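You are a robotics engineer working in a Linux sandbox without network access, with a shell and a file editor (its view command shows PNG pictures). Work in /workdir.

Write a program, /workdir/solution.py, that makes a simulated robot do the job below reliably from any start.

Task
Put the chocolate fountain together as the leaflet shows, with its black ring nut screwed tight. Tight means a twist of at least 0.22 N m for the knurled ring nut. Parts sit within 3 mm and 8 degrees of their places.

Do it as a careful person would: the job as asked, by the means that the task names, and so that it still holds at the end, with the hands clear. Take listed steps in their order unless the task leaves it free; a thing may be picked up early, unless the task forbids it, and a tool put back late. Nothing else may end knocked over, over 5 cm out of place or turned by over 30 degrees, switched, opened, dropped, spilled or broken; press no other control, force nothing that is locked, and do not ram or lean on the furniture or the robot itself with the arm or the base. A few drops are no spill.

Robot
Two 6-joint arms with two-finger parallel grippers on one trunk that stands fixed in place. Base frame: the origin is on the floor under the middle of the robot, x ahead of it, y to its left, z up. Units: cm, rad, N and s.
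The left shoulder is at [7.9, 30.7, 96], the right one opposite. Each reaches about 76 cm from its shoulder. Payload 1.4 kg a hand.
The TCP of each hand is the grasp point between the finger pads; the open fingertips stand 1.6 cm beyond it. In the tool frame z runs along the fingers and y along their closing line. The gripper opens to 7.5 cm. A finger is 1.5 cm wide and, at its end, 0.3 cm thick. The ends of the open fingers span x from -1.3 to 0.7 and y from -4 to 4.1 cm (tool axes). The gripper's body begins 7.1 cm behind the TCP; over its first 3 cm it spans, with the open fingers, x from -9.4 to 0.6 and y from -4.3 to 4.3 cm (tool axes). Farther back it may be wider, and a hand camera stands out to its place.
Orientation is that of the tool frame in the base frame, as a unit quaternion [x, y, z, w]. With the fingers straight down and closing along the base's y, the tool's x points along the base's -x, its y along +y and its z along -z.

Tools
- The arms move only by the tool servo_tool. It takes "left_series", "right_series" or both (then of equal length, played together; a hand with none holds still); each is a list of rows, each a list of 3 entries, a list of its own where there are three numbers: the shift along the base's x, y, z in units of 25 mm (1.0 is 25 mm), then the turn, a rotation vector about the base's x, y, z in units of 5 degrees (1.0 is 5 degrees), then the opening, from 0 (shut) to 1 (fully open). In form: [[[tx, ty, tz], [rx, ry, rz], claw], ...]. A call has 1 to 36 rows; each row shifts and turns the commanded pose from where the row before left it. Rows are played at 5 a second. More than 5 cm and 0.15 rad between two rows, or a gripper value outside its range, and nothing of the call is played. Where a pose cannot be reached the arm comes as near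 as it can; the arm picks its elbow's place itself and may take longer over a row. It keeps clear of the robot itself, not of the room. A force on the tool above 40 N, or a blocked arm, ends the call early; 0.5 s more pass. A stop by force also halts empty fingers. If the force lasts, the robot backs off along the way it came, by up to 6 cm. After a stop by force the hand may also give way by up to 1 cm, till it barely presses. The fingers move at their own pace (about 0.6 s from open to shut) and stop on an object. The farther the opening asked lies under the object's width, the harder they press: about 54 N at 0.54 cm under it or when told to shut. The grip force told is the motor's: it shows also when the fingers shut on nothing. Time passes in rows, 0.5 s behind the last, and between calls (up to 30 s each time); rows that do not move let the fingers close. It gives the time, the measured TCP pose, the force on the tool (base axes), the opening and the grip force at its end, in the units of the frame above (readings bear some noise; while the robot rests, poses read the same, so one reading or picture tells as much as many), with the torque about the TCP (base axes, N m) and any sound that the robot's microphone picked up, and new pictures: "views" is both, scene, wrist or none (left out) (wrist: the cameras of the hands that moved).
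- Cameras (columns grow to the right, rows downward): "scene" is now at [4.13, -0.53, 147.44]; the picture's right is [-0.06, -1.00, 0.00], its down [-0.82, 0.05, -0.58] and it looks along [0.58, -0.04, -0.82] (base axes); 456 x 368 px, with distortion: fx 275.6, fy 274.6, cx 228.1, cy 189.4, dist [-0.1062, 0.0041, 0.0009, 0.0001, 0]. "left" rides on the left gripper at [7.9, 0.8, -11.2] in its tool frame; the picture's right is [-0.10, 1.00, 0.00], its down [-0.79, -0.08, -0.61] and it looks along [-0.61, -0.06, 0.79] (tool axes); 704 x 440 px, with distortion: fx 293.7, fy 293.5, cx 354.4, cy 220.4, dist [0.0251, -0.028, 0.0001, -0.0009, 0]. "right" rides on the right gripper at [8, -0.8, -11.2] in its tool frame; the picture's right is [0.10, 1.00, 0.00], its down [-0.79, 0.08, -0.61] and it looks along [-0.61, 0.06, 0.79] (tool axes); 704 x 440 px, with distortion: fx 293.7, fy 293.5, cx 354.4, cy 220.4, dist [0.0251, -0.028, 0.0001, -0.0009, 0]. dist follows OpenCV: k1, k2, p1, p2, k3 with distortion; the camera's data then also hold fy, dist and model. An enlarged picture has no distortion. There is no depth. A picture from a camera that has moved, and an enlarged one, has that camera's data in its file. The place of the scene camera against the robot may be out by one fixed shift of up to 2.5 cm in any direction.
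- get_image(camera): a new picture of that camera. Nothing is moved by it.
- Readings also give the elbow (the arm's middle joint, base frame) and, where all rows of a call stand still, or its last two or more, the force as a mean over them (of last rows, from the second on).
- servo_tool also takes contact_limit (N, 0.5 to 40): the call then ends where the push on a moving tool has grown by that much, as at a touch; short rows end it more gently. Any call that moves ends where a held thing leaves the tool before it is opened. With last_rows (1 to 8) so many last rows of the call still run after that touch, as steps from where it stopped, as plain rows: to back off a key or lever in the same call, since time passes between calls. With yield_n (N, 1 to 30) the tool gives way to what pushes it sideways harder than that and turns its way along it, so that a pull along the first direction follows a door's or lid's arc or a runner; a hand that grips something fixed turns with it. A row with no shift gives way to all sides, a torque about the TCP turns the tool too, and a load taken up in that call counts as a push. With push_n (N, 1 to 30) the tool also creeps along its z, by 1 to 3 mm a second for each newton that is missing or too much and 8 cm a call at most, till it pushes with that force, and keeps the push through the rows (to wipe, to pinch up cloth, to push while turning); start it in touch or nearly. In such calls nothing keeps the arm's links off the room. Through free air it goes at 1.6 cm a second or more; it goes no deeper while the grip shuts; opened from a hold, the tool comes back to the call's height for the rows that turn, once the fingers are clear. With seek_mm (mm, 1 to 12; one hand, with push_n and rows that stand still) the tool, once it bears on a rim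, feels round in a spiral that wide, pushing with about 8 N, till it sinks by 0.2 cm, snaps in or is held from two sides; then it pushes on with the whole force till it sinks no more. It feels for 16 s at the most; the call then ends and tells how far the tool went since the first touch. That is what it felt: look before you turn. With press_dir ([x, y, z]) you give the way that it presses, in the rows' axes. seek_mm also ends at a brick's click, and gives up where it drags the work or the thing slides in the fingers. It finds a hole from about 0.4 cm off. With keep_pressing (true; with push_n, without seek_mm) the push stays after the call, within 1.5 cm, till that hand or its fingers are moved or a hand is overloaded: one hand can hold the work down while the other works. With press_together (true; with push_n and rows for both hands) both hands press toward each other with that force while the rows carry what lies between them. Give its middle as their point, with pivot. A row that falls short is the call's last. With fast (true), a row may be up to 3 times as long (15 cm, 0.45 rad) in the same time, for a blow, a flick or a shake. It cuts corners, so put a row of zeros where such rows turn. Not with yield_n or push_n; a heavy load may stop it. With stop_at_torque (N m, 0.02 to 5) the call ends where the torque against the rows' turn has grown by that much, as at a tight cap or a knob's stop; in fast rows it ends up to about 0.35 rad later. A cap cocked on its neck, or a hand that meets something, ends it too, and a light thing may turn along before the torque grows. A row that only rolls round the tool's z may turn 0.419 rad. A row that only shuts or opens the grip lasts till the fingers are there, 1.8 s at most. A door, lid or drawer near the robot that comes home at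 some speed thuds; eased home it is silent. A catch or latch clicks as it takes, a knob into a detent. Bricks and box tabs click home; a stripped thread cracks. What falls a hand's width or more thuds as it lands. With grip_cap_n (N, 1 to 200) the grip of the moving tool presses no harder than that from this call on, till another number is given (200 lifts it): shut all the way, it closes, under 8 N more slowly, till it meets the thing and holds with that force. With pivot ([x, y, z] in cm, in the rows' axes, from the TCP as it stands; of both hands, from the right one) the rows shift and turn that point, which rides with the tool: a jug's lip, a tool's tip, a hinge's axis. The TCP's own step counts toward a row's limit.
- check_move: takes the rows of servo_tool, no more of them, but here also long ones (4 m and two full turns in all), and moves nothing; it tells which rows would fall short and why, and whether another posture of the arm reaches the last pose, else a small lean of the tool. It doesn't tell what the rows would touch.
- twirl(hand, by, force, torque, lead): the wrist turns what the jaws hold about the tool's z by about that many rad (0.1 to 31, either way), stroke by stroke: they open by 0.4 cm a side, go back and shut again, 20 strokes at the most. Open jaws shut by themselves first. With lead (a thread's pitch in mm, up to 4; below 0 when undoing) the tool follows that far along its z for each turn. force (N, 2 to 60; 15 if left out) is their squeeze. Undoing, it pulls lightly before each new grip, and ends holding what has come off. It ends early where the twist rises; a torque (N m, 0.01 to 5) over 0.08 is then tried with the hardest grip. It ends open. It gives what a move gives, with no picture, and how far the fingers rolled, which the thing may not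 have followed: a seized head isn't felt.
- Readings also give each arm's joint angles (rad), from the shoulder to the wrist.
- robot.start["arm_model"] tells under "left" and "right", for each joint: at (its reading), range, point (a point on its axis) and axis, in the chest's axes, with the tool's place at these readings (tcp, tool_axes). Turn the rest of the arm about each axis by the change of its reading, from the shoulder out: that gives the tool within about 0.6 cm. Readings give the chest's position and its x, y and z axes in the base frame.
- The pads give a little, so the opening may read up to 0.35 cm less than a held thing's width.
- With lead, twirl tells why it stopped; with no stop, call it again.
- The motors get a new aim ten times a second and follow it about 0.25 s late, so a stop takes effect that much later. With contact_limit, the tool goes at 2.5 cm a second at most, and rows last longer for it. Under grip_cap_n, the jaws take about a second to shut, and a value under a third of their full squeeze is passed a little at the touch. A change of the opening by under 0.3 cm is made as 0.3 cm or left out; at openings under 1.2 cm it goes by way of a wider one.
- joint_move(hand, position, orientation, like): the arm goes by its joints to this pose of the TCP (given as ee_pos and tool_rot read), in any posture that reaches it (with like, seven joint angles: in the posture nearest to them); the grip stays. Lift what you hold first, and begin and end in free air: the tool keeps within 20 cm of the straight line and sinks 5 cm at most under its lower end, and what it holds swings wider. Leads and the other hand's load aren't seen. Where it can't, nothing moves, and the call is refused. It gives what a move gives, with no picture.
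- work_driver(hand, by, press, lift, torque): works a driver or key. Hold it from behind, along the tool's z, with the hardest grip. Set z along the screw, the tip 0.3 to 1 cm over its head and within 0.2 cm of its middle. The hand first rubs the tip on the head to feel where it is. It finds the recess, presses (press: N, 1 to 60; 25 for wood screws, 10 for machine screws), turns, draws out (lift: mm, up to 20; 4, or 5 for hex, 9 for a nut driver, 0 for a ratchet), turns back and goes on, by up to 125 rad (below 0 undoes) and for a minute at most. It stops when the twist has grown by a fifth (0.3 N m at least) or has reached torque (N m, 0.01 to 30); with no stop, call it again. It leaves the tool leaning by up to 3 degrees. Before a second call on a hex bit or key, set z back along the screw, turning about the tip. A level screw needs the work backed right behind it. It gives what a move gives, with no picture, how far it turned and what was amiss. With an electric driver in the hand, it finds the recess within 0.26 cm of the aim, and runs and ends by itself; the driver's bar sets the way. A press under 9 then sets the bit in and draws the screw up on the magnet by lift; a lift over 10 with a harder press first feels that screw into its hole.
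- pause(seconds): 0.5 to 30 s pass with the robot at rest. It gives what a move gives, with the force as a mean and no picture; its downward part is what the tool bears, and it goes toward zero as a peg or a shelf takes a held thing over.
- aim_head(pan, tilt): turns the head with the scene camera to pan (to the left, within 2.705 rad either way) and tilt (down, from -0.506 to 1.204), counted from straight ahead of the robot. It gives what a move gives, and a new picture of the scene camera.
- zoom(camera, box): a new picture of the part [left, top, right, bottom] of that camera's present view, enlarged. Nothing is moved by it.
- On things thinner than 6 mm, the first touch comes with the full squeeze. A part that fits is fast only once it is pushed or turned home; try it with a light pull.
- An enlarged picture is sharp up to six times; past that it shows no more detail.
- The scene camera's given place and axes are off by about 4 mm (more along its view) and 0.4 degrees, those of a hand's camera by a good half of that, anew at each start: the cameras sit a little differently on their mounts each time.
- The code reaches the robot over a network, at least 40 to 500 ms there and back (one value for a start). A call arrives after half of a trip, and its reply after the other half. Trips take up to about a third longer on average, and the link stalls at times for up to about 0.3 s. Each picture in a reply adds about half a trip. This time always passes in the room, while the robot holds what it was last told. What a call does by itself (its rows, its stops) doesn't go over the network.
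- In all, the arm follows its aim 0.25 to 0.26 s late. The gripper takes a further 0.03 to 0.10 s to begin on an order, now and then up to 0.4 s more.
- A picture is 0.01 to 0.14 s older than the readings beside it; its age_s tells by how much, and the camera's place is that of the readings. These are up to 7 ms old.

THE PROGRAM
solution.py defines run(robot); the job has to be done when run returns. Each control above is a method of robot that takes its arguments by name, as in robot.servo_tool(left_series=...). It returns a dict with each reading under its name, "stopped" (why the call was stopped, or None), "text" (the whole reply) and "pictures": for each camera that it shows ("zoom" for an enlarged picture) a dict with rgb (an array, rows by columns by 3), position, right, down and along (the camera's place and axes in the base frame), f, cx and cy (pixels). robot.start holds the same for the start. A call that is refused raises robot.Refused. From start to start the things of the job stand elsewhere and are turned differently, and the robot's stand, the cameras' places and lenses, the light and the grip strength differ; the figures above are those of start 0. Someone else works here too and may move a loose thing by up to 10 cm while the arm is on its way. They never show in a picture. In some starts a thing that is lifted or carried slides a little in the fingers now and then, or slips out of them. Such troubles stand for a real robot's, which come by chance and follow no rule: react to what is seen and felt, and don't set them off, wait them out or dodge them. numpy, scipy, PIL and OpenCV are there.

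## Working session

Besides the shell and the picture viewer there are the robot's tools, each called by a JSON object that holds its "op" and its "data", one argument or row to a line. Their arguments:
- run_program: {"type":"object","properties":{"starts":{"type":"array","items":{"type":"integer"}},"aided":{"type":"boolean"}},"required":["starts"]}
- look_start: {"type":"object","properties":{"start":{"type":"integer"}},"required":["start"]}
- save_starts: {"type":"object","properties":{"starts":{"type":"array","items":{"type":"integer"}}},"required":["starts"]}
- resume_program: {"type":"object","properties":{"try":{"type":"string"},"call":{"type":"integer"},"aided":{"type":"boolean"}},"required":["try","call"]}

Start 0 reads:
time_s: 0.0
left_ee_pos: [29.86, 40.25, 98.12]
left_tool_rot: [-0.001, 1.0, 0.005, 0.0]
left_contact_force: [-0.5, -0.3, -0.5]
left_torque: [-0.01, 0.0, 0.0]
left_grip_width: 7.5
left_gripper_force: 0.1
left_joint angles: [-0.342, 0.105, 0.0, 1.71, 1.323, 1.581, -0.34]
left_elbow: [10.51, 31.59, 122.31]
right_ee_pos: [29.26, -26.41, 98.36]
right_tool_rot: [0.0, 1.0, 0.002, 0.0]
right_contact_force: [0.2, 0.0, -0.3]
right_torque: [-0.02, 0.01, -0.01]
right_grip_width: 7.5
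right_gripper_force: 0.1
right_joint angles: [0.127, 0.024, 0.0, 1.787, 1.33, 1.567, 0.126]
right_elbow: [8.6, -29.7, 122.4]
chest position: [0.02, -0.0, 96.0]
chest axes: [[1.0, 0.0, 0.0], [0.0, 1.0, 0.0], [0.0, 0.0, 1.0]]
head pan, tilt: [-0.061, 0.956]
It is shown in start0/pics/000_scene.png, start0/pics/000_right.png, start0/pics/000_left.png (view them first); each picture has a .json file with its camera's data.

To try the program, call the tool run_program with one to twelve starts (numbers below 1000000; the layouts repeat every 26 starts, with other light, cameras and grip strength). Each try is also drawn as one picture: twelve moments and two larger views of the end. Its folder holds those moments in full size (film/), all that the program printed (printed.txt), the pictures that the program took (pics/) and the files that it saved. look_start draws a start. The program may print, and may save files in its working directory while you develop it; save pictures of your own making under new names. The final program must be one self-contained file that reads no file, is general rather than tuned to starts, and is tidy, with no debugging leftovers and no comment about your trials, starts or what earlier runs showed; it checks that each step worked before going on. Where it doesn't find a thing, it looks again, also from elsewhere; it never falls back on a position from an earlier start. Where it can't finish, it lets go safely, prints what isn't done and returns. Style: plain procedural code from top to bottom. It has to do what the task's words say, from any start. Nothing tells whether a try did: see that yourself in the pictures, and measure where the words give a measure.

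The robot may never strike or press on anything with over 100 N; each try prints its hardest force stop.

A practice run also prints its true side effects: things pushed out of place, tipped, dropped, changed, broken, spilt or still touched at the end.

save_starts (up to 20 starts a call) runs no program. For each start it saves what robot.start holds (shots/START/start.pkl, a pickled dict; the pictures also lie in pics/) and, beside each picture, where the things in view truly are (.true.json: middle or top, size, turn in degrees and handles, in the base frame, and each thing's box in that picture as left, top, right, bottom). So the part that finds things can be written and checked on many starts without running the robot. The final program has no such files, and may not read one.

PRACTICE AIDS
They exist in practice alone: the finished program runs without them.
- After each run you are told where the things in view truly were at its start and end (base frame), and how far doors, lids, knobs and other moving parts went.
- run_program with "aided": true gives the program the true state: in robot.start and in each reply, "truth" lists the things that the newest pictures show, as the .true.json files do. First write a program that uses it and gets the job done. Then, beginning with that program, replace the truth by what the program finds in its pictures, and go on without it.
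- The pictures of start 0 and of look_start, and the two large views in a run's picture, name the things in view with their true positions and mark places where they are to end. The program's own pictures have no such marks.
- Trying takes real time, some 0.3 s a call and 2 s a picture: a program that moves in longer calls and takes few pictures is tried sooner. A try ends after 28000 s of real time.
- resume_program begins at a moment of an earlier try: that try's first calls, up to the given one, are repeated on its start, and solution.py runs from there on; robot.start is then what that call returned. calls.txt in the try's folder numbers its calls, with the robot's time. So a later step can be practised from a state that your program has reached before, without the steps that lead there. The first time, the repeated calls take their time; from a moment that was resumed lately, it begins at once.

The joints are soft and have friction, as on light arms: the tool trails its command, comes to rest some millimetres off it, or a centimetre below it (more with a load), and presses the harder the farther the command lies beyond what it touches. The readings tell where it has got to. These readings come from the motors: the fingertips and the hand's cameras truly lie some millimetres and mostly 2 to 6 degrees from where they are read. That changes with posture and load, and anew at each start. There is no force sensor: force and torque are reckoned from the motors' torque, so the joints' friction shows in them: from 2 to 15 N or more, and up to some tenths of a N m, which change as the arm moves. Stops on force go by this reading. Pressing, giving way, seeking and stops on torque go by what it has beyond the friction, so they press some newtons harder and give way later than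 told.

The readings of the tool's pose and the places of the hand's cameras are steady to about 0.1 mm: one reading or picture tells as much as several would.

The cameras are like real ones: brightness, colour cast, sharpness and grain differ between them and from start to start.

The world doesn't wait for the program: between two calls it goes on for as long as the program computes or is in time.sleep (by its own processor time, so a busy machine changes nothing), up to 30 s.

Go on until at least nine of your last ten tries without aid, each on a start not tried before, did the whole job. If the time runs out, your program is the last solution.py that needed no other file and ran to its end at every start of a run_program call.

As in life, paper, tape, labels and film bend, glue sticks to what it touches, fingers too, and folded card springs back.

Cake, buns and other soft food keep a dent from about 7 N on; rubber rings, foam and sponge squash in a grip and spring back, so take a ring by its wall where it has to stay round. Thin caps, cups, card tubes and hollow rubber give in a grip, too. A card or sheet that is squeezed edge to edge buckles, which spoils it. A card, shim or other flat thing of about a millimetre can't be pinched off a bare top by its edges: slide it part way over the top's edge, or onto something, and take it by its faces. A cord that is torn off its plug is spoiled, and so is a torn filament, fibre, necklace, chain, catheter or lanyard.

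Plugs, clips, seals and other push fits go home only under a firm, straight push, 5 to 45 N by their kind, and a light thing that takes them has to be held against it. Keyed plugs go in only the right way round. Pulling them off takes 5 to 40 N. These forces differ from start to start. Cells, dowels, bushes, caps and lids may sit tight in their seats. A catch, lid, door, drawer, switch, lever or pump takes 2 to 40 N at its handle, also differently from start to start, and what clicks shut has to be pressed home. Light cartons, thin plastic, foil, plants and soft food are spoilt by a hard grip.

```bash
cd /workdir && ls -laR . | head -50 && cat start0/pics/*.json && nproc && free -g && python3 -c "import numpy, scipy, cv2, PIL; print(numpy.__version__, scipy.__version__, cv2.__version__, PIL.__version__)"; python3 --version; pip list 2>/dev/null
```

```text
.:
total 16
drwxr-xr-x  4 agent agent 4096 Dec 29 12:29 .
drwxr-xr-x 22 root  root  4096 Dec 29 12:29 ..
drwxr-xr-x  2 agent agent 4096 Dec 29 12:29 pics
drwxr-xr-x  3 agent agent 4096 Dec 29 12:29 start0

./pics:
total 8
drwxr-xr-x 2 agent agent 4096 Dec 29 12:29 .
drwxr-xr-x 4 agent agent 4096 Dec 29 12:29 ..

./start0:
total 12
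drwxr-xr-x 3 agent agent 4096 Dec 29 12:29 .
drwxr-xr-x 4 agent agent 4096 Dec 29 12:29 ..
drwxr-xr-x 2 agent agent 4096 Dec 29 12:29 pics

./start0/pics:
total 1128
drwxr-xr-x 2 agent agent   4096 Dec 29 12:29 .
drwxr-xr-x 3 agent agent   4096 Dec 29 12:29 ..
-rw-r--r-- 1 agent agent    274 Jan  1  1970 000_left.json
-rw-r--r-- 1 agent agent 420991 Jan  1  1970 000_left.png
-rw-r--r-- 1 agent agent    275 Jan  1  1970 000_right.json
-rw-r--r-- 1 agent agent 455322 Jan  1  1970 000_right.png
-rw-r--r-- 1 agent agent    274 Jan  1  1970 000_scene.json
-rw-r--r-- 1 agent agent 252630 Jan  1  1970 000_scene.png
{"position": [21.89, 40.82, 109.25], "right": [0.0942, 0.9955, 0.0107], "down": [0.7882, -0.0811, 0.6101], "along": [0.6083, -0.049, -0.7923], "f": 293.7, "cx": 354.4, "cy": 220.4, "fy": 293.5, "dist": [0.0251, -0.028, 0.0001, -0.0009, 0], "model": "radial", "age_s": 0.023}{"position": [21.28, -27.34, 109.54], "right": [-0.0988, 0.9951, 0.0034], "down": [0.7869, 0.0761, 0.6124], "along": [0.6092, 0.0632, -0.7906], "f": 293.7, "cx": 354.4, "cy": 220.4, "fy": 293.5, "dist": [0.0251, -0.028, 0.0001, -0.0009, 0], "model": "radial", "age_s": 0.041}{"position": [4.13, -0.53, 147.44], "right": [-0.0611, -0.9981, 0.0], "down": [-0.8156, 0.0499, -0.5765], "along": [0.5754, -0.0352, -0.8171], "f": 275.6, "cx": 228.1, "cy": 189.4, "fy": 274.6, "dist": [-0.1062, 0.0041, 0.0009, 0.0001, 0], "model": "radial", "age_s": 0.045}2
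               total        used        free      shared  buff/cache   available
Mem:               3           0           3           0           0           3
Swap:              0           0           0
2.3.5 1.16.1 4.12.0 12.3.0
Python 3.13.15
```

View /workdir/start0/pics/000_scene.png

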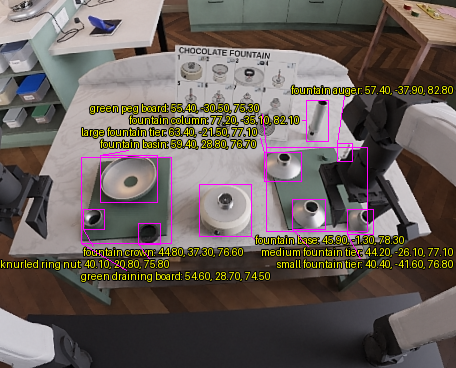

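View /workdir/start0/pics/000_right.png

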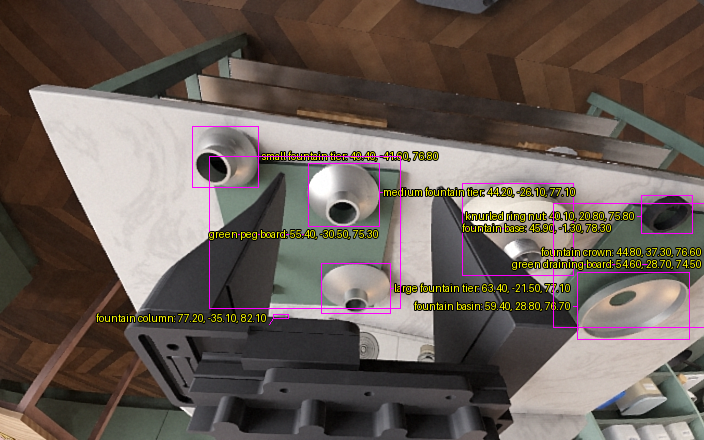

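View /workdir/start0/pics/000_left.png

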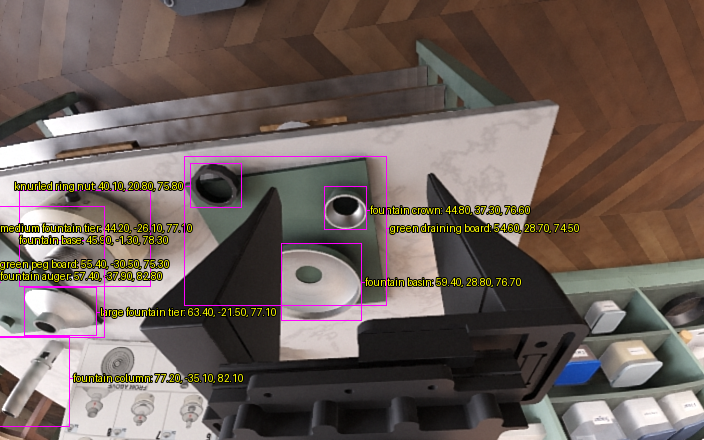

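{"op": "save_starts", "data": {
  "starts": [0,1,2,3,4,5,6,7,8,9,10,11,12]
}}

```text
shots/0: start.pkl, pics/000_scene.true.json, pics/000_right.true.json, pics/000_left.true.json
shots/1: start.pkl, pics/000_scene.true.json, pics/000_right.true.json, pics/000_left.true.json
shots/2: start.pkl, pics/000_scene.true.json, pics/000_right.true.json, pics/000_left.true.json
shots/3: start.pkl, pics/000_scene.true.json, pics/000_right.true.json, pics/000_left.true.json
shots/4: start.pkl, pics/000_scene.true.json, pics/000_right.true.json, pics/000_left.true.json
shots/5: start.pkl, pics/000_scene.true.json, pics/000_right.true.json, pics/000_left.true.json
shots/6: start.pkl, pics/000_scene.true.json, pics/000_right.true.json, pics/000_left.true.json
shots/7: start.pkl, pics/000_scene.true.json, pics/000_right.true.json, pics/000_left.true.json
shots/8: start.pkl, pics/000_scene.true.json, pics/000_right.true.json, pics/000_left.true.json
shots/9: start.pkl, pics/000_scene.true.json, pics/000_right.true.json, pics/000_left.true.json
shots/10: start.pkl, pics/000_scene.true.json, pics/000_right.true.json, pics/000_left.true.json
shots/11: start.pkl, pics/000_scene.true.json, pics/000_right.true.json, pics/000_left.true.json
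shots/12: start.pkl, pics/000_scene.true.json, pics/000_right.true.json, pics/000_left.true.json
```

```bash
cd /workdir && cat > solution.py <<'EOF'
import numpy as np
from PIL import Image
def run(robot):
    s = robot.start
    for k, v in s.items():
        if k not in ("pictures",):
            print(k, v)
    for cam, p in s["pictures"].items():
        print(cam, {k: v for k, v in p.items() if k != "rgb"})
    boxes = [[165,35,285,150],[170,40,230,100],[220,40,280,100],[170,85,230,145],[220,85,280,145],[70,140,190,255],[185,170,265,245],[255,135,385,245],[290,85,370,165]]
    for b in boxes:
        r = robot.zoom(camera="scene", box=b)
        p = r["pictures"]["zoom"]
        print(b, p["rgb"].shape, {k: v for k, v in p.items() if k != "rgb"})
    print(r["text"])
    print(r.keys())
EOF
```

```text
(no output)
```

{"op": "run_program", "data": {
  "starts": [0],
  "aided": true
}}

```text
start 0: the program ran to its end; ended at 1 s after 9 calls; force stops 0; side effects: none; picture: runs/002_start0/film.png
truly, at the start (base frame, cm): fountain base middle [45.9, -1.3, 78.3], turned -111.0 degrees; fountain basin middle [59.4, 28.8, 76.7], turned -88.0 degrees; fountain auger middle [57.4, -37.9, 82.8], turned -86.0 degrees; fountain column middle [77.2, -35.1, 82.1], turned -124.0 degrees; large fountain tier middle [63.4, -21.5, 77.1], turned -3.0 degrees; medium fountain tier middle [44.2, -26.1, 77.1], turned 12.0 degrees; small fountain tier middle [40.4, -41.6, 76.8], turned 161.0 degrees; fountain crown middle [44.8, 37.3, 76.6], turned 21.0 degrees; knurled ring nut middle [40.1, 20.8, 75.8], turned 113.0 degrees; green peg board middle [55.4, -30.5, 75.3], turned -86.0 degrees; green draining board middle [54.6, 28.7, 74.5], turned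 -88.0 degrees
truly, at the end (base frame, cm): fountain base middle [45.9, -1.3, 78.3], turned -111.0 degrees; fountain basin middle [59.4, 28.8, 76.7], turned -88.0 degrees; fountain auger middle [57.4, -37.9, 82.8], turned -86.0 degrees; fountain column middle [77.2, -35.1, 82.1], turned -124.0 degrees; large fountain tier middle [63.4, -21.5, 77.1], turned -3.0 degrees; medium fountain tier middle [44.2, -26.1, 77.1], turned 12.0 degrees; small fountain tier middle [40.4, -41.6, 76.8], turned 161.0 degrees; fountain crown middle [44.8, 37.3, 76.6], turned 21.0 degrees; knurled ring nut middle [40.1, 20.8, 75.8], turned 113.0 degrees; green peg board middle [55.4, -30.5, 75.3], turned -86.0 degrees; green draining board middle [54.6, 28.7, 74.5], turned -88.0 degrees
0.53, 147.44]), 'right': array([-0.0611, -0.9981,  0.    ]), 'down': array([-0.8156,  0.0499, -0.5765]), 'along': array([ 0.5754, -0.0352, -0.8171]), 'f': 838.1, 'cx': 237.9, 'cy': 492.9, 'age_s': 0.034}
[170, 40, 230, 100] (373, 456, 3) {'position': array([  4.13,  -0.53, 147.44]), 'right': array([-0.0611, -0.9981,  0.    ]), 'down': array([-0.8156,  0.0499, -0.5765]), 'along': array([ 0.5754, -0.0352, -0.8171]), 'f': 1571.1, 'cx': 394.7, 'cy': 890.4, 'age_s': 0.031}
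[220, 40, 280, 100] (373, 456, 3) {'position': array([  4.13,  -0.53, 147.44]), 'right': array([-0.0611, -0.9981,  0.    ]), 'down': array([-0.8156,  0.0499, -0.5765]), 'along': array([ 0.5754, -0.0352, -0.8171]), 'f': 1575.9, 'cx': 97.7, 'cy': 892.0, 'age_s': 0.027}
[170, 85, 230, 145] (373, 456, 3) {'position': array([  4.13,  -0.53, 147.44]), 'right': array([-0.0611, -0.9981,  0.    ]), 'down': array([-0.8156,  0.0499, -0.5765]), 'along': array([ 0.5754, -0.0352, -0.8171]), 'f': 1644.1, 'cx': 399.2, 'cy': 639.3, 'age_s': 0.023}
[220, 85, 280, 145] (373, 456, 3) {'position': array([  4.13,  -0.53, 147.44]), 'right': array([-0.0611, -0.9981,  0.    ]), 'down': array([-0.8156,  0.0499, -0.5765]), 'along': array([ 0.5754, -0.0352, -0.8171]), 'f': 1649.4, 'cx': 94.1, 'cy': 640.1, 'age_s': 0.029}
[70, 140, 190, 255] (373, 456, 3) {'position': array([  4.13,  -0.53, 147.44]), 'right': array([-0.0611, -0.9981,  0.    ]), 'down': array([-0.8156,  0.0499, -0.5765]), 'along': array([ 0.5754, -0.0352, -0.8171]), 'f': 851.4, 'cx': 542.3, 'cy': 160.1, 'age_s': 0.025}
[185, 170, 265, 245] (373, 456, 3) {'position': array([  4.13,  -0.53, 147.44]), 'right': array([-0.0611, -0.9981,  0.    ]), 'down': array([-0.8156,  0.0499, -0.5765]), 'along': array([ 0.5754, -0.0352, -0.8171]), 'f': 1357.0, 'cx': 243.4, 'cy': 96.0, 'age_s': 0.021}
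[255, 135, 385, 245] (373, 456, 3) {'position': array([  4.13,  -0.53, 147.44]), 'right': array([-0.0611, -0.9981,  0.    ]), 'down': array([-0.8156,  0.0499, -0.5765]), 'along': array([ 0.5754, -0.0352, -0.8171]), 'f': 892.1, 'cx': -80.6, 'cy': 184.5, 'age_s': 0.05}
[290, 85, 370, 165] (373, 456, 3) {'position': array([  4.13,  -0.53, 147.44]), 'right': array([-0.0611, -0.9981,  0.    ]), 'down': array([-0.8156,  0.0499, -0.5765]), 'along': array([ 0.5754, -0.0352, -0.8171]), 'f': 1199.9, 'cx': -232.2, 'cy': 479.6, 'age_s': 0.023}
4.35 times; it has an f, cx and cy of its own
dict_keys(['stopped', 'text', '4.35 times; it has an f, cx and cy of its own', 'truth', 'pictures'])
```

```bash
cd /workdir && ls -R runs | head -60; cat runs/002_start0/printed.txt | head -60; cat shots/0/pics/000_scene.true.json
```

```text
runs:
002_start0

runs/002_start0:
calls.txt
film
film.png
pics
printed.txt
solution.py

runs/002_start0/film:
00_0s.png
01_0s.png
02_0s.png
03_0s.png
04_0s.png
05_0s.png
06_1s.png
07_1s.png
08_1s.png
09_1s.png
10_1s.png
11_1s.png

runs/002_start0/pics:
000_left.json
000_left.png
000_right.json
000_right.png
000_scene.json
000_scene.png
001_zoom.json
001_zoom.png
002_zoom.json
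002_zoom.png
003_zoom.json
003_zoom.png
004_zoom.json
004_zoom.png
005_zoom.json
005_zoom.png
006_zoom.json
006_zoom.png
007_zoom.json
007_zoom.png
008_zoom.json
008_zoom.png
009_zoom.json
009_zoom.png
stopped None
text time_s: 0.0
left_ee_pos: [29.86, 40.25, 98.12]
left_tool_rot: [-0.001, 1.0, 0.005, 0.0]
left_contact_force: [-0.5, -0.3, -0.5]
left_torque: [-0.01, 0.0, 0.0]
left_grip_width: 7.5
left_gripper_force: 0.1
left_joint angles: [-0.342, 0.105, 0.0, 1.71, 1.323, 1.581, -0.34]
left_elbow: [10.51, 31.59, 122.31]
right_ee_pos: [29.26, -26.41, 98.36]
right_tool_rot: [0.0, 1.0, 0.002, 0.0]
right_contact_force: [0.2, 0.0, -0.3]
right_torque: [-0.02, 0.01, -0.01]
right_grip_width: 7.5
right_gripper_force: 0.1
right_joint angles: [0.127, 0.024, 0.0, 1.787, 1.33, 1.567, 0.126]
right_elbow: [8.6, -29.7, 122.4]
chest position: [0.02, -0.0, 96.0]
chest axes: [[1.0, 0.0, 0.0], [0.0, 1.0, 0.0], [0.0, 0.0, 1.0]]
head pan, tilt: [-0.061, 0.956]
time_s 0.0
left_ee_pos [29.86, 40.25, 98.12]
left_tool_rot [-0.001, 1.0, 0.005, 0.0]
left_contact_force [-0.5, -0.3, -0.5]
left_torque [-0.01, 0.0, 0.0]
left_grip_width 7.5
left_gripper_force 0.1
left_joint angles [-0.342, 0.105, 0.0, 1.71, 1.323, 1.581, -0.34]
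left_elbow [10.51, 31.59, 122.31]
right_ee_pos [29.26, -26.41, 98.36]
right_tool_rot [0.0, 1.0, 0.002, 0.0]
right_contact_force [0.2, 0.0, -0.3]
right_torque [-0.02, 0.01, -0.01]
right_grip_width 7.5
right_gripper_force 0.1
right_joint angles [0.127, 0.024, 0.0, 1.787, 1.33, 1.567, 0.126]
right_elbow [8.6, -29.7, 122.4]
chest position [0.02, -0.0, 96.0]
chest axes [[1.0, 0.0, 0.0], [0.0, 1.0, 0.0], [0.0, 0.0, 1.0]]
head pan, tilt [-0.061, 0.956]
truth [{'name': 'fountain base', 'centre': [45.9, -1.3, 78.3], 'size': [14.8, 15.7, 8.6], 'yaw': -111.0, 'tilt': 0, 'foot_top_z': [74.0, 82.6]}, {'name': 'fountain basin', 'centre': [59.4, 28.8, 76.7], 'size': [17.8, 17.8, 3.4], 'yaw': -88.0, 'tilt': 0, 'foot_top_z': [75.0, 78.4]}, {'name': 'fountain auger', 'centre': [57.4, -37.9, 82.8], 'size': [2.6, 2.6, 15.7], 'yaw': -86.0, 'tilt': 0, 'foot_top_z': [75.0, 90.7]}, {'name': 'fountain column', 'centre': [77.2, -35.1, 82.1], 'size': [4.3, 4.3, 16.2], 'yaw': -124.0, 'tilt': 0, 'foot_top_z': [74.0, 90.2]}, {'name': 'large fountain tier', 'centre': [63.4, -21.5, 77.1], 'size': [12.4, 12.4, 4.2], 'yaw': -3.0, 'tilt': 0, 'foot_top_z': [75.0, 79.2]}, {'name': 'medium fountain tier', 'centre': [44.2, -26.1, 77.1], 'size': [10.0, 10.0, 4.2], 'yaw': 12.0, 'tilt': 0, 'foot_top_z': [75.0, 79.2]}, {'name': 'small fountain tier', 'centre': [40.4, -41.6, 76.8], 'size': [7.8, 7.8, 4.2], 'yaw': 161.0, 'tilt': 11, 'foot_top_z': [73.7, 79.9]}, {'name': 'fountain crown', 'centre': [44.8, 37.3, 76.6], 'size': [5.6, 5.6, 3.2], 'yaw': 21.0, 'tilt': 0, 'foot_top_z': [75.0, 78.2]}, {'name': 'knurled ring nut', 'centre': [40.1, 20.8, 75.8], 'size': [5.8, 5.8, 1.6], 'yaw': 113.0, 'tilt': 0, 'foot_top_z': [75.0, 76.6]}, {'name': 'green peg board', 'centre': [55.4, -30.5, 75.3], 'size': [25.0, 30.0, 2.6], 'yaw':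 -86.0, 'tilt': 0, 'foot_top_z': [74.0, 76.6]}, {'name': 'green draining board', 'centre': [54.6, 28.7, 74.5], 'size': [25.0, 30.0, 1.0], 'yaw': -88.0, 'tilt': 0, 'foot_top_z': [74.0, 75.0]}]
arm_model {'left': {'at': [-0.34208, 0.10524, 0.0, 1.71042, 1.32313, 1.58162, -0.33999], 'range': [[-2.58309, 3.01942], [-1.53589, 2.05949], [0.0, 0.0], [0.03491, 3.05433], [-1.53589, 1.53589], [0.03491, 3.10669], [-2.05949, 2.05949]], 'point': [[6.0, 30.0, -4.09], [7.88, 30.67, 0.0], [7.88, 30.67, 0.0], [10.5, 31.6, 26.25], [34.26, 40.06, 26.14], [38.0, 41.4, 18.75], [34.27, 40.11, 15.21]], 'axis': [[0.0, 0.0, -1.0], [-0.3355, 0.942, 0.0], [0.0, 0.0, 0.0], [-0.3355, 0.942, 0.0], [-0.3355, 0.942, 0.0], [0.942, 0.3355, 0.003], [0.0008, -0.0112, 0.9999]], 'slides': [False, False, False, False, False, False, False], 'tcp': [29.86, 40.25, 2.11], 'tool_axes': [[-1.0, -0.0022, 0.0008], [-0.0022, 0.9999, 0.0113], [-0.0008, 0.0112, -0.9999]]}, 'right': {'at': [0.12671, 0.02409, 0.0, 1.78669, 1.32959, 1.56713, 0.12636], 'range': [[-2.58309, 3.01942], [-1.53589, 2.05949], [0.0, 0.0], [0.03491, 3.05433], [-1.53589, 1.53589], [0.03491, 3.10669], [-2.05949, 2.05949]], 'point': [[6.0, -30.0, -4.09], [7.98, -29.74, 0.0], [7.98, -29.74, 0.0], [8.62, -29.66, 26.39], [33.64, -26.48, 26.4], [37.56, -25.98, 19.0], [33.65, -26.46, 15.47]], 'axis': [[0.0, 0.0, 1.0], [-0.1264, 0.992, 0.0], [0.0, 0.0, 0.0], [-0.1264, 0.992, 0.0], [-0.1264, 0.992, 0.0], [-0.992, -0.1264, -0.0012], [0.0008, 0.0037, -1.0]], 'slides': [False, False, False, False, False, False, False], 'tcp': [29.26, -26.42, 2.36], 'tool_axes': [[-1.0, -0.0004, -0.0008], [-0.0004, 1.0, 0.0037], [0.0008, 0.0037, -1.0]]}}
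scene {'position': array([  4.13,  -0.53, 147.44]), 'right': array([-0.0611, -0.9981,  0.    ]), 'down': array([-0.8156,  0.0499, -0.5765]), 'along': array([ 0.5754, -0.0352, -0.8171]), 'f': 275.6, 'cx': 228.1, 'cy': 189.4, 'fy': 274.6, 'dist': array([-1.062e-01,  4.100e-03,  9.000e-04,  1.000e-04,  0.000e+00]), 'model': 'radial', 'age_s': 0.045}
right {'position': array([ 21.28, -27.34, 109.54]), 'right': array([-0.0988,  0.9951,  0.0034]), 'down': array([0.7869, 0.0761, 0.6124]), 'along': array([ 0.6092,  0.0632, -0.7906]), 'f': 293.7, 'cx': 354.4, 'cy': 220.4, 'fy': 293.5, 'dist': array([ 0.0251, -0.028 ,  0.0001, -0.0009,  0.    ]), 'model': 'radial', 'age_s': 0.041}
left {'position': array([ 21.89,  40.82, 109.25]), 'right': array([0.0942, 0.9955, 0.0107]), 'down': array([ 0.7882, -0.0811,  0.6101]), 'along': array([ 0.6083, -0.049 , -0.7923]), 'f': 293.7, 'cx': 354.4, 'cy': 220.4, 'fy': 293.5, 'dist': array([ 0.0251, -0.028 ,  0.0001, -0.0009,  0.    ]), 'model': 'radial', 'age_s': 0.023}
[165, 35, 285, 150] (373, 456, 3) {'position': array([  4.13,  -0.53, 147.44]), 'right': array([-0.0611, -0.9981,  0.    ]), 'down': array([-0.8156,  0.0499, -0.5765]), 'along': array([ 0.5754, -0.0352, -0.8171]), 'f': 838.1, 'cx': 237.9, 'cy': 492.9, 'age_s': 0.034}
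[170, 40, 230, 100] (373, 456, 3) {'position': array([  4.13,  -0.53, 147.44]), 'right': array([-0.0611, -0.9981,  0.    ]), 'down': array([-0.8156,  0.0499, -0.5765]), 'along': array([ 0.5754, -0.0352, -0.8171]), 'f': 1571.1, 'cx': 394.7, 'cy': 890.4, 'age_s': 0.031}
[220, 40, 280, 100] (373, 456, 3) {'position': array([  4.13,  -0.53, 147.44]), 'right': array([-0.0611, -0.9981,  0.    ]), 'down': array([-0.8156,  0.0499, -0.5765]), 'along': array([ 0.5754, -0.0352, -0.8171]), 'f': 1575.9, 'cx': 97.7, 'cy': 892.0, 'age_s': 0.027}
[170, 85, 230, 145] (373, 456, 3) {'position': array([  4.13,  -0.53, 147.44]), 'right': array([-0.0611, -0.9981,  0.    ]), 'down': array([-0.8156,  0.0499, -0.5765]), 'along': array([ 0.5754, -0.0352, -0.8171]), 'f': 1644.1, 'cx': 399.2, 'cy': 639.3, 'age_s': 0.023}
[220, 85, 280, 145] (373, 456, 3) {'position': array([  4.13,  -0.53, 147.44]), 'right': array([-0.0611, -0.9981,  0.    ]), 'down': array([-0.8156,  0.0499, -0.5765]), 'along': array([ 0.5754, -0.0352, -0.8171]), 'f': 1649.4, 'cx': 94.1, 'cy': 640.1, 'age_s': 0.029}
[70, 140, 190, 255] (373, 456, 3) {'position': array([  4.13,  -0.53, 147.44]), 'right': array([-0.0611, -0.9981,  0.    ]), 'down': array([-0.8156,  0.0499, -0.5765]), 'along': array([ 0.5754, -0.0352, -0.8171]), 'f': 851.4, 'cx': 542.3, 'cy': 160.1, 'age_s': 0.025}
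[185, 170, 265, 245] (373, 456, 3) {'position': array([  4.13,  -0.53, 147.44]), 'right': array([-0.0611, -0.9981,  0.    ]), 'down': array([-0.8156,  0.0499, -0.5765]), 'along': array([ 0.5754, -0.0352, -0.8171]), 'f': 1357.0, 'cx': 243.4, 'cy': 96.0, 'age_s': 0.021}
[255, 135, 385, 245] (373, 456, 3) {'position': array([  4.13,  -0.53, 147.44]), 'right': array([-0.0611, -0.9981,  0.    ]), 'down': array([-0.8156,  0.0499, -0.5765]), 'along': array([ 0.5754, -0.0352, -0.8171]), 'f': 892.1, 'cx': -80.6, 'cy': 184.5, 'age_s': 0.05}
[290, 85, 370, 165] (373, 456, 3) {'position': array([  4.13,  -0.53, 147.44]), 'right': array([-0.0611, -0.9981,  0.    ]), 'down': array([-0.8156,  0.0499, -0.5765]), 'along': array([ 0.5754, -0.0352, -0.8171]), 'f': 1199.9, 'cx': -232.2, 'cy': 479.6, 'age_s': 0.023}
4.35 times; it has an f, cx and cy of its own
dict_keys(['stopped', 'text', '4.35 times; it has an f, cx and cy of its own', 'truth', 'pictures'])
{"time_s": 0.0, "things": [{"name": "fountain base", "centre": [45.9, -1.3, 78.3], "size": [14.8, 15.7, 8.6], "yaw": -111.0, "tilt": 0, "foot_top_z": [74.0, 82.6], "box": [199, 184, 251, 236]}, {"name": "fountain basin", "centre": [59.4, 28.8, 76.7], "size": [17.8, 17.8, 3.4], "yaw": -88.0, "tilt": 0, "foot_top_z": [75.0, 78.4], "box": [100, 155, 157, 202]}, {"name": "fountain auger", "centre": [57.4, -37.9, 82.8], "size": [2.6, 2.6, 15.7], "yaw": -86.0, "tilt": 0, "foot_top_z": [75.0, 90.7], "box": [337, 143, 352, 161]}, {"name": "fountain column", "centre": [77.2, -35.1, 82.1], "size": [4.3, 4.3, 16.2], "yaw": -124.0, "tilt": 0, "foot_top_z": [74.0, 90.2], "box": [306, 100, 328, 141]}, {"name": "large fountain tier", "centre": [63.4, -21.5, 77.1], "size": [12.4, 12.4, 4.2], "yaw": -3.0, "tilt": 0, "foot_top_z": [75.0, 79.2], "box": [264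, 152, 301, 181]}, {"name": "medium fountain tier", "centre": [44.2, -26.1, 77.1], "size": [10.0, 10.0, 4.2], "yaw": 12.0, "tilt": 0, "foot_top_z": [75.0, 79.2], "box": [292, 199, 325, 229]}, {"name": "small fountain tier", "centre": [40.4, -41.6, 76.8], "size": [7.8, 7.8, 4.2], "yaw": 161.0, "tilt": 11, "foot_top_z": [73.7, 79.9], "box": [347, 209, 373, 234]}, {"name": "fountain crown", "centre": [44.8, 37.3, 76.6], "size": [5.6, 5.6, 3.2], "yaw": 21.0, "tilt": 0, "foot_top_z": [75.0, 78.2], "box": [83, 209, 104, 229]}, {"name": "knurled ring nut", "centre": [40.1, 20.8, 75.8], "size": [5.8, 5.8, 1.6], "yaw": 113.0, "tilt": 0, "foot_top_z": [75.0, 76.6], "box": [138, 223, 160, 244]}, {"name": "green peg board", "centre": [55.4, -30.5, 75.3], "size": [25.0, 30.0, 2.6], "yaw": -86.0, "tilt": 0, "foot_top_z": [74.0, 76.6], "box": [266, 147, 367, 231]}, {"name": "green draining board", "centre": [54.6, 28.7, 74.5], "size": [25.0, 30.0, 1.0], "yaw": -88.0, "tilt": 0, "foot_top_z": [74.0, 75.0], "box": [81, 157, 171, 243]}]}
```

```bash
cd /workdir && mkdir -p tmp && cat > mont.py <<'EOF'
import sys
from PIL import Image, ImageDraw
def mont(files, out, cols=2, scale=1.0, label=True):
    ims=[Image.open(f).convert("RGB") if isinstance(f,str) else Image.fromarray(f) for f in files]
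    ims=[im.resize((int(im.width*scale),int(im.height*scale)),Image.LANCZOS) for im in ims]
    w=max(i.width for i in ims);h=max(i.height for i in ims)
    rows=(len(ims)+cols-1)//cols
    M=Image.new("RGB",(w*cols,h*rows))
    for k,im in enumerate(ims):
        M.paste(im,((k%cols)*w,(k//cols)*h))
        if label and isinstance(files[k],str):
            ImageDraw.Draw(M).text(((k%cols)*w+3,(k//cols)*h+3),"/".join(files[k].split("/")[-3:]),fill=(255,255,0))
    M.save(out)
if __name__=="__main__":
    mont(sys.argv[4:],sys.argv[1],int(sys.argv[2]),float(sys.argv[3]))
EOF
python3 mont.py tmp/a.png 2 1.8 runs/002_start0/pics/00[2-5]_zoom.png; python3 mont.py tmp/b.png 2 1.8 runs/002_start0/pics/00[6-9]_zoom.png;  python3 mont.py tmp/c.png 1 2.5 runs/002_start0/pics/001_zoom.png
```

```text
(no output)
```

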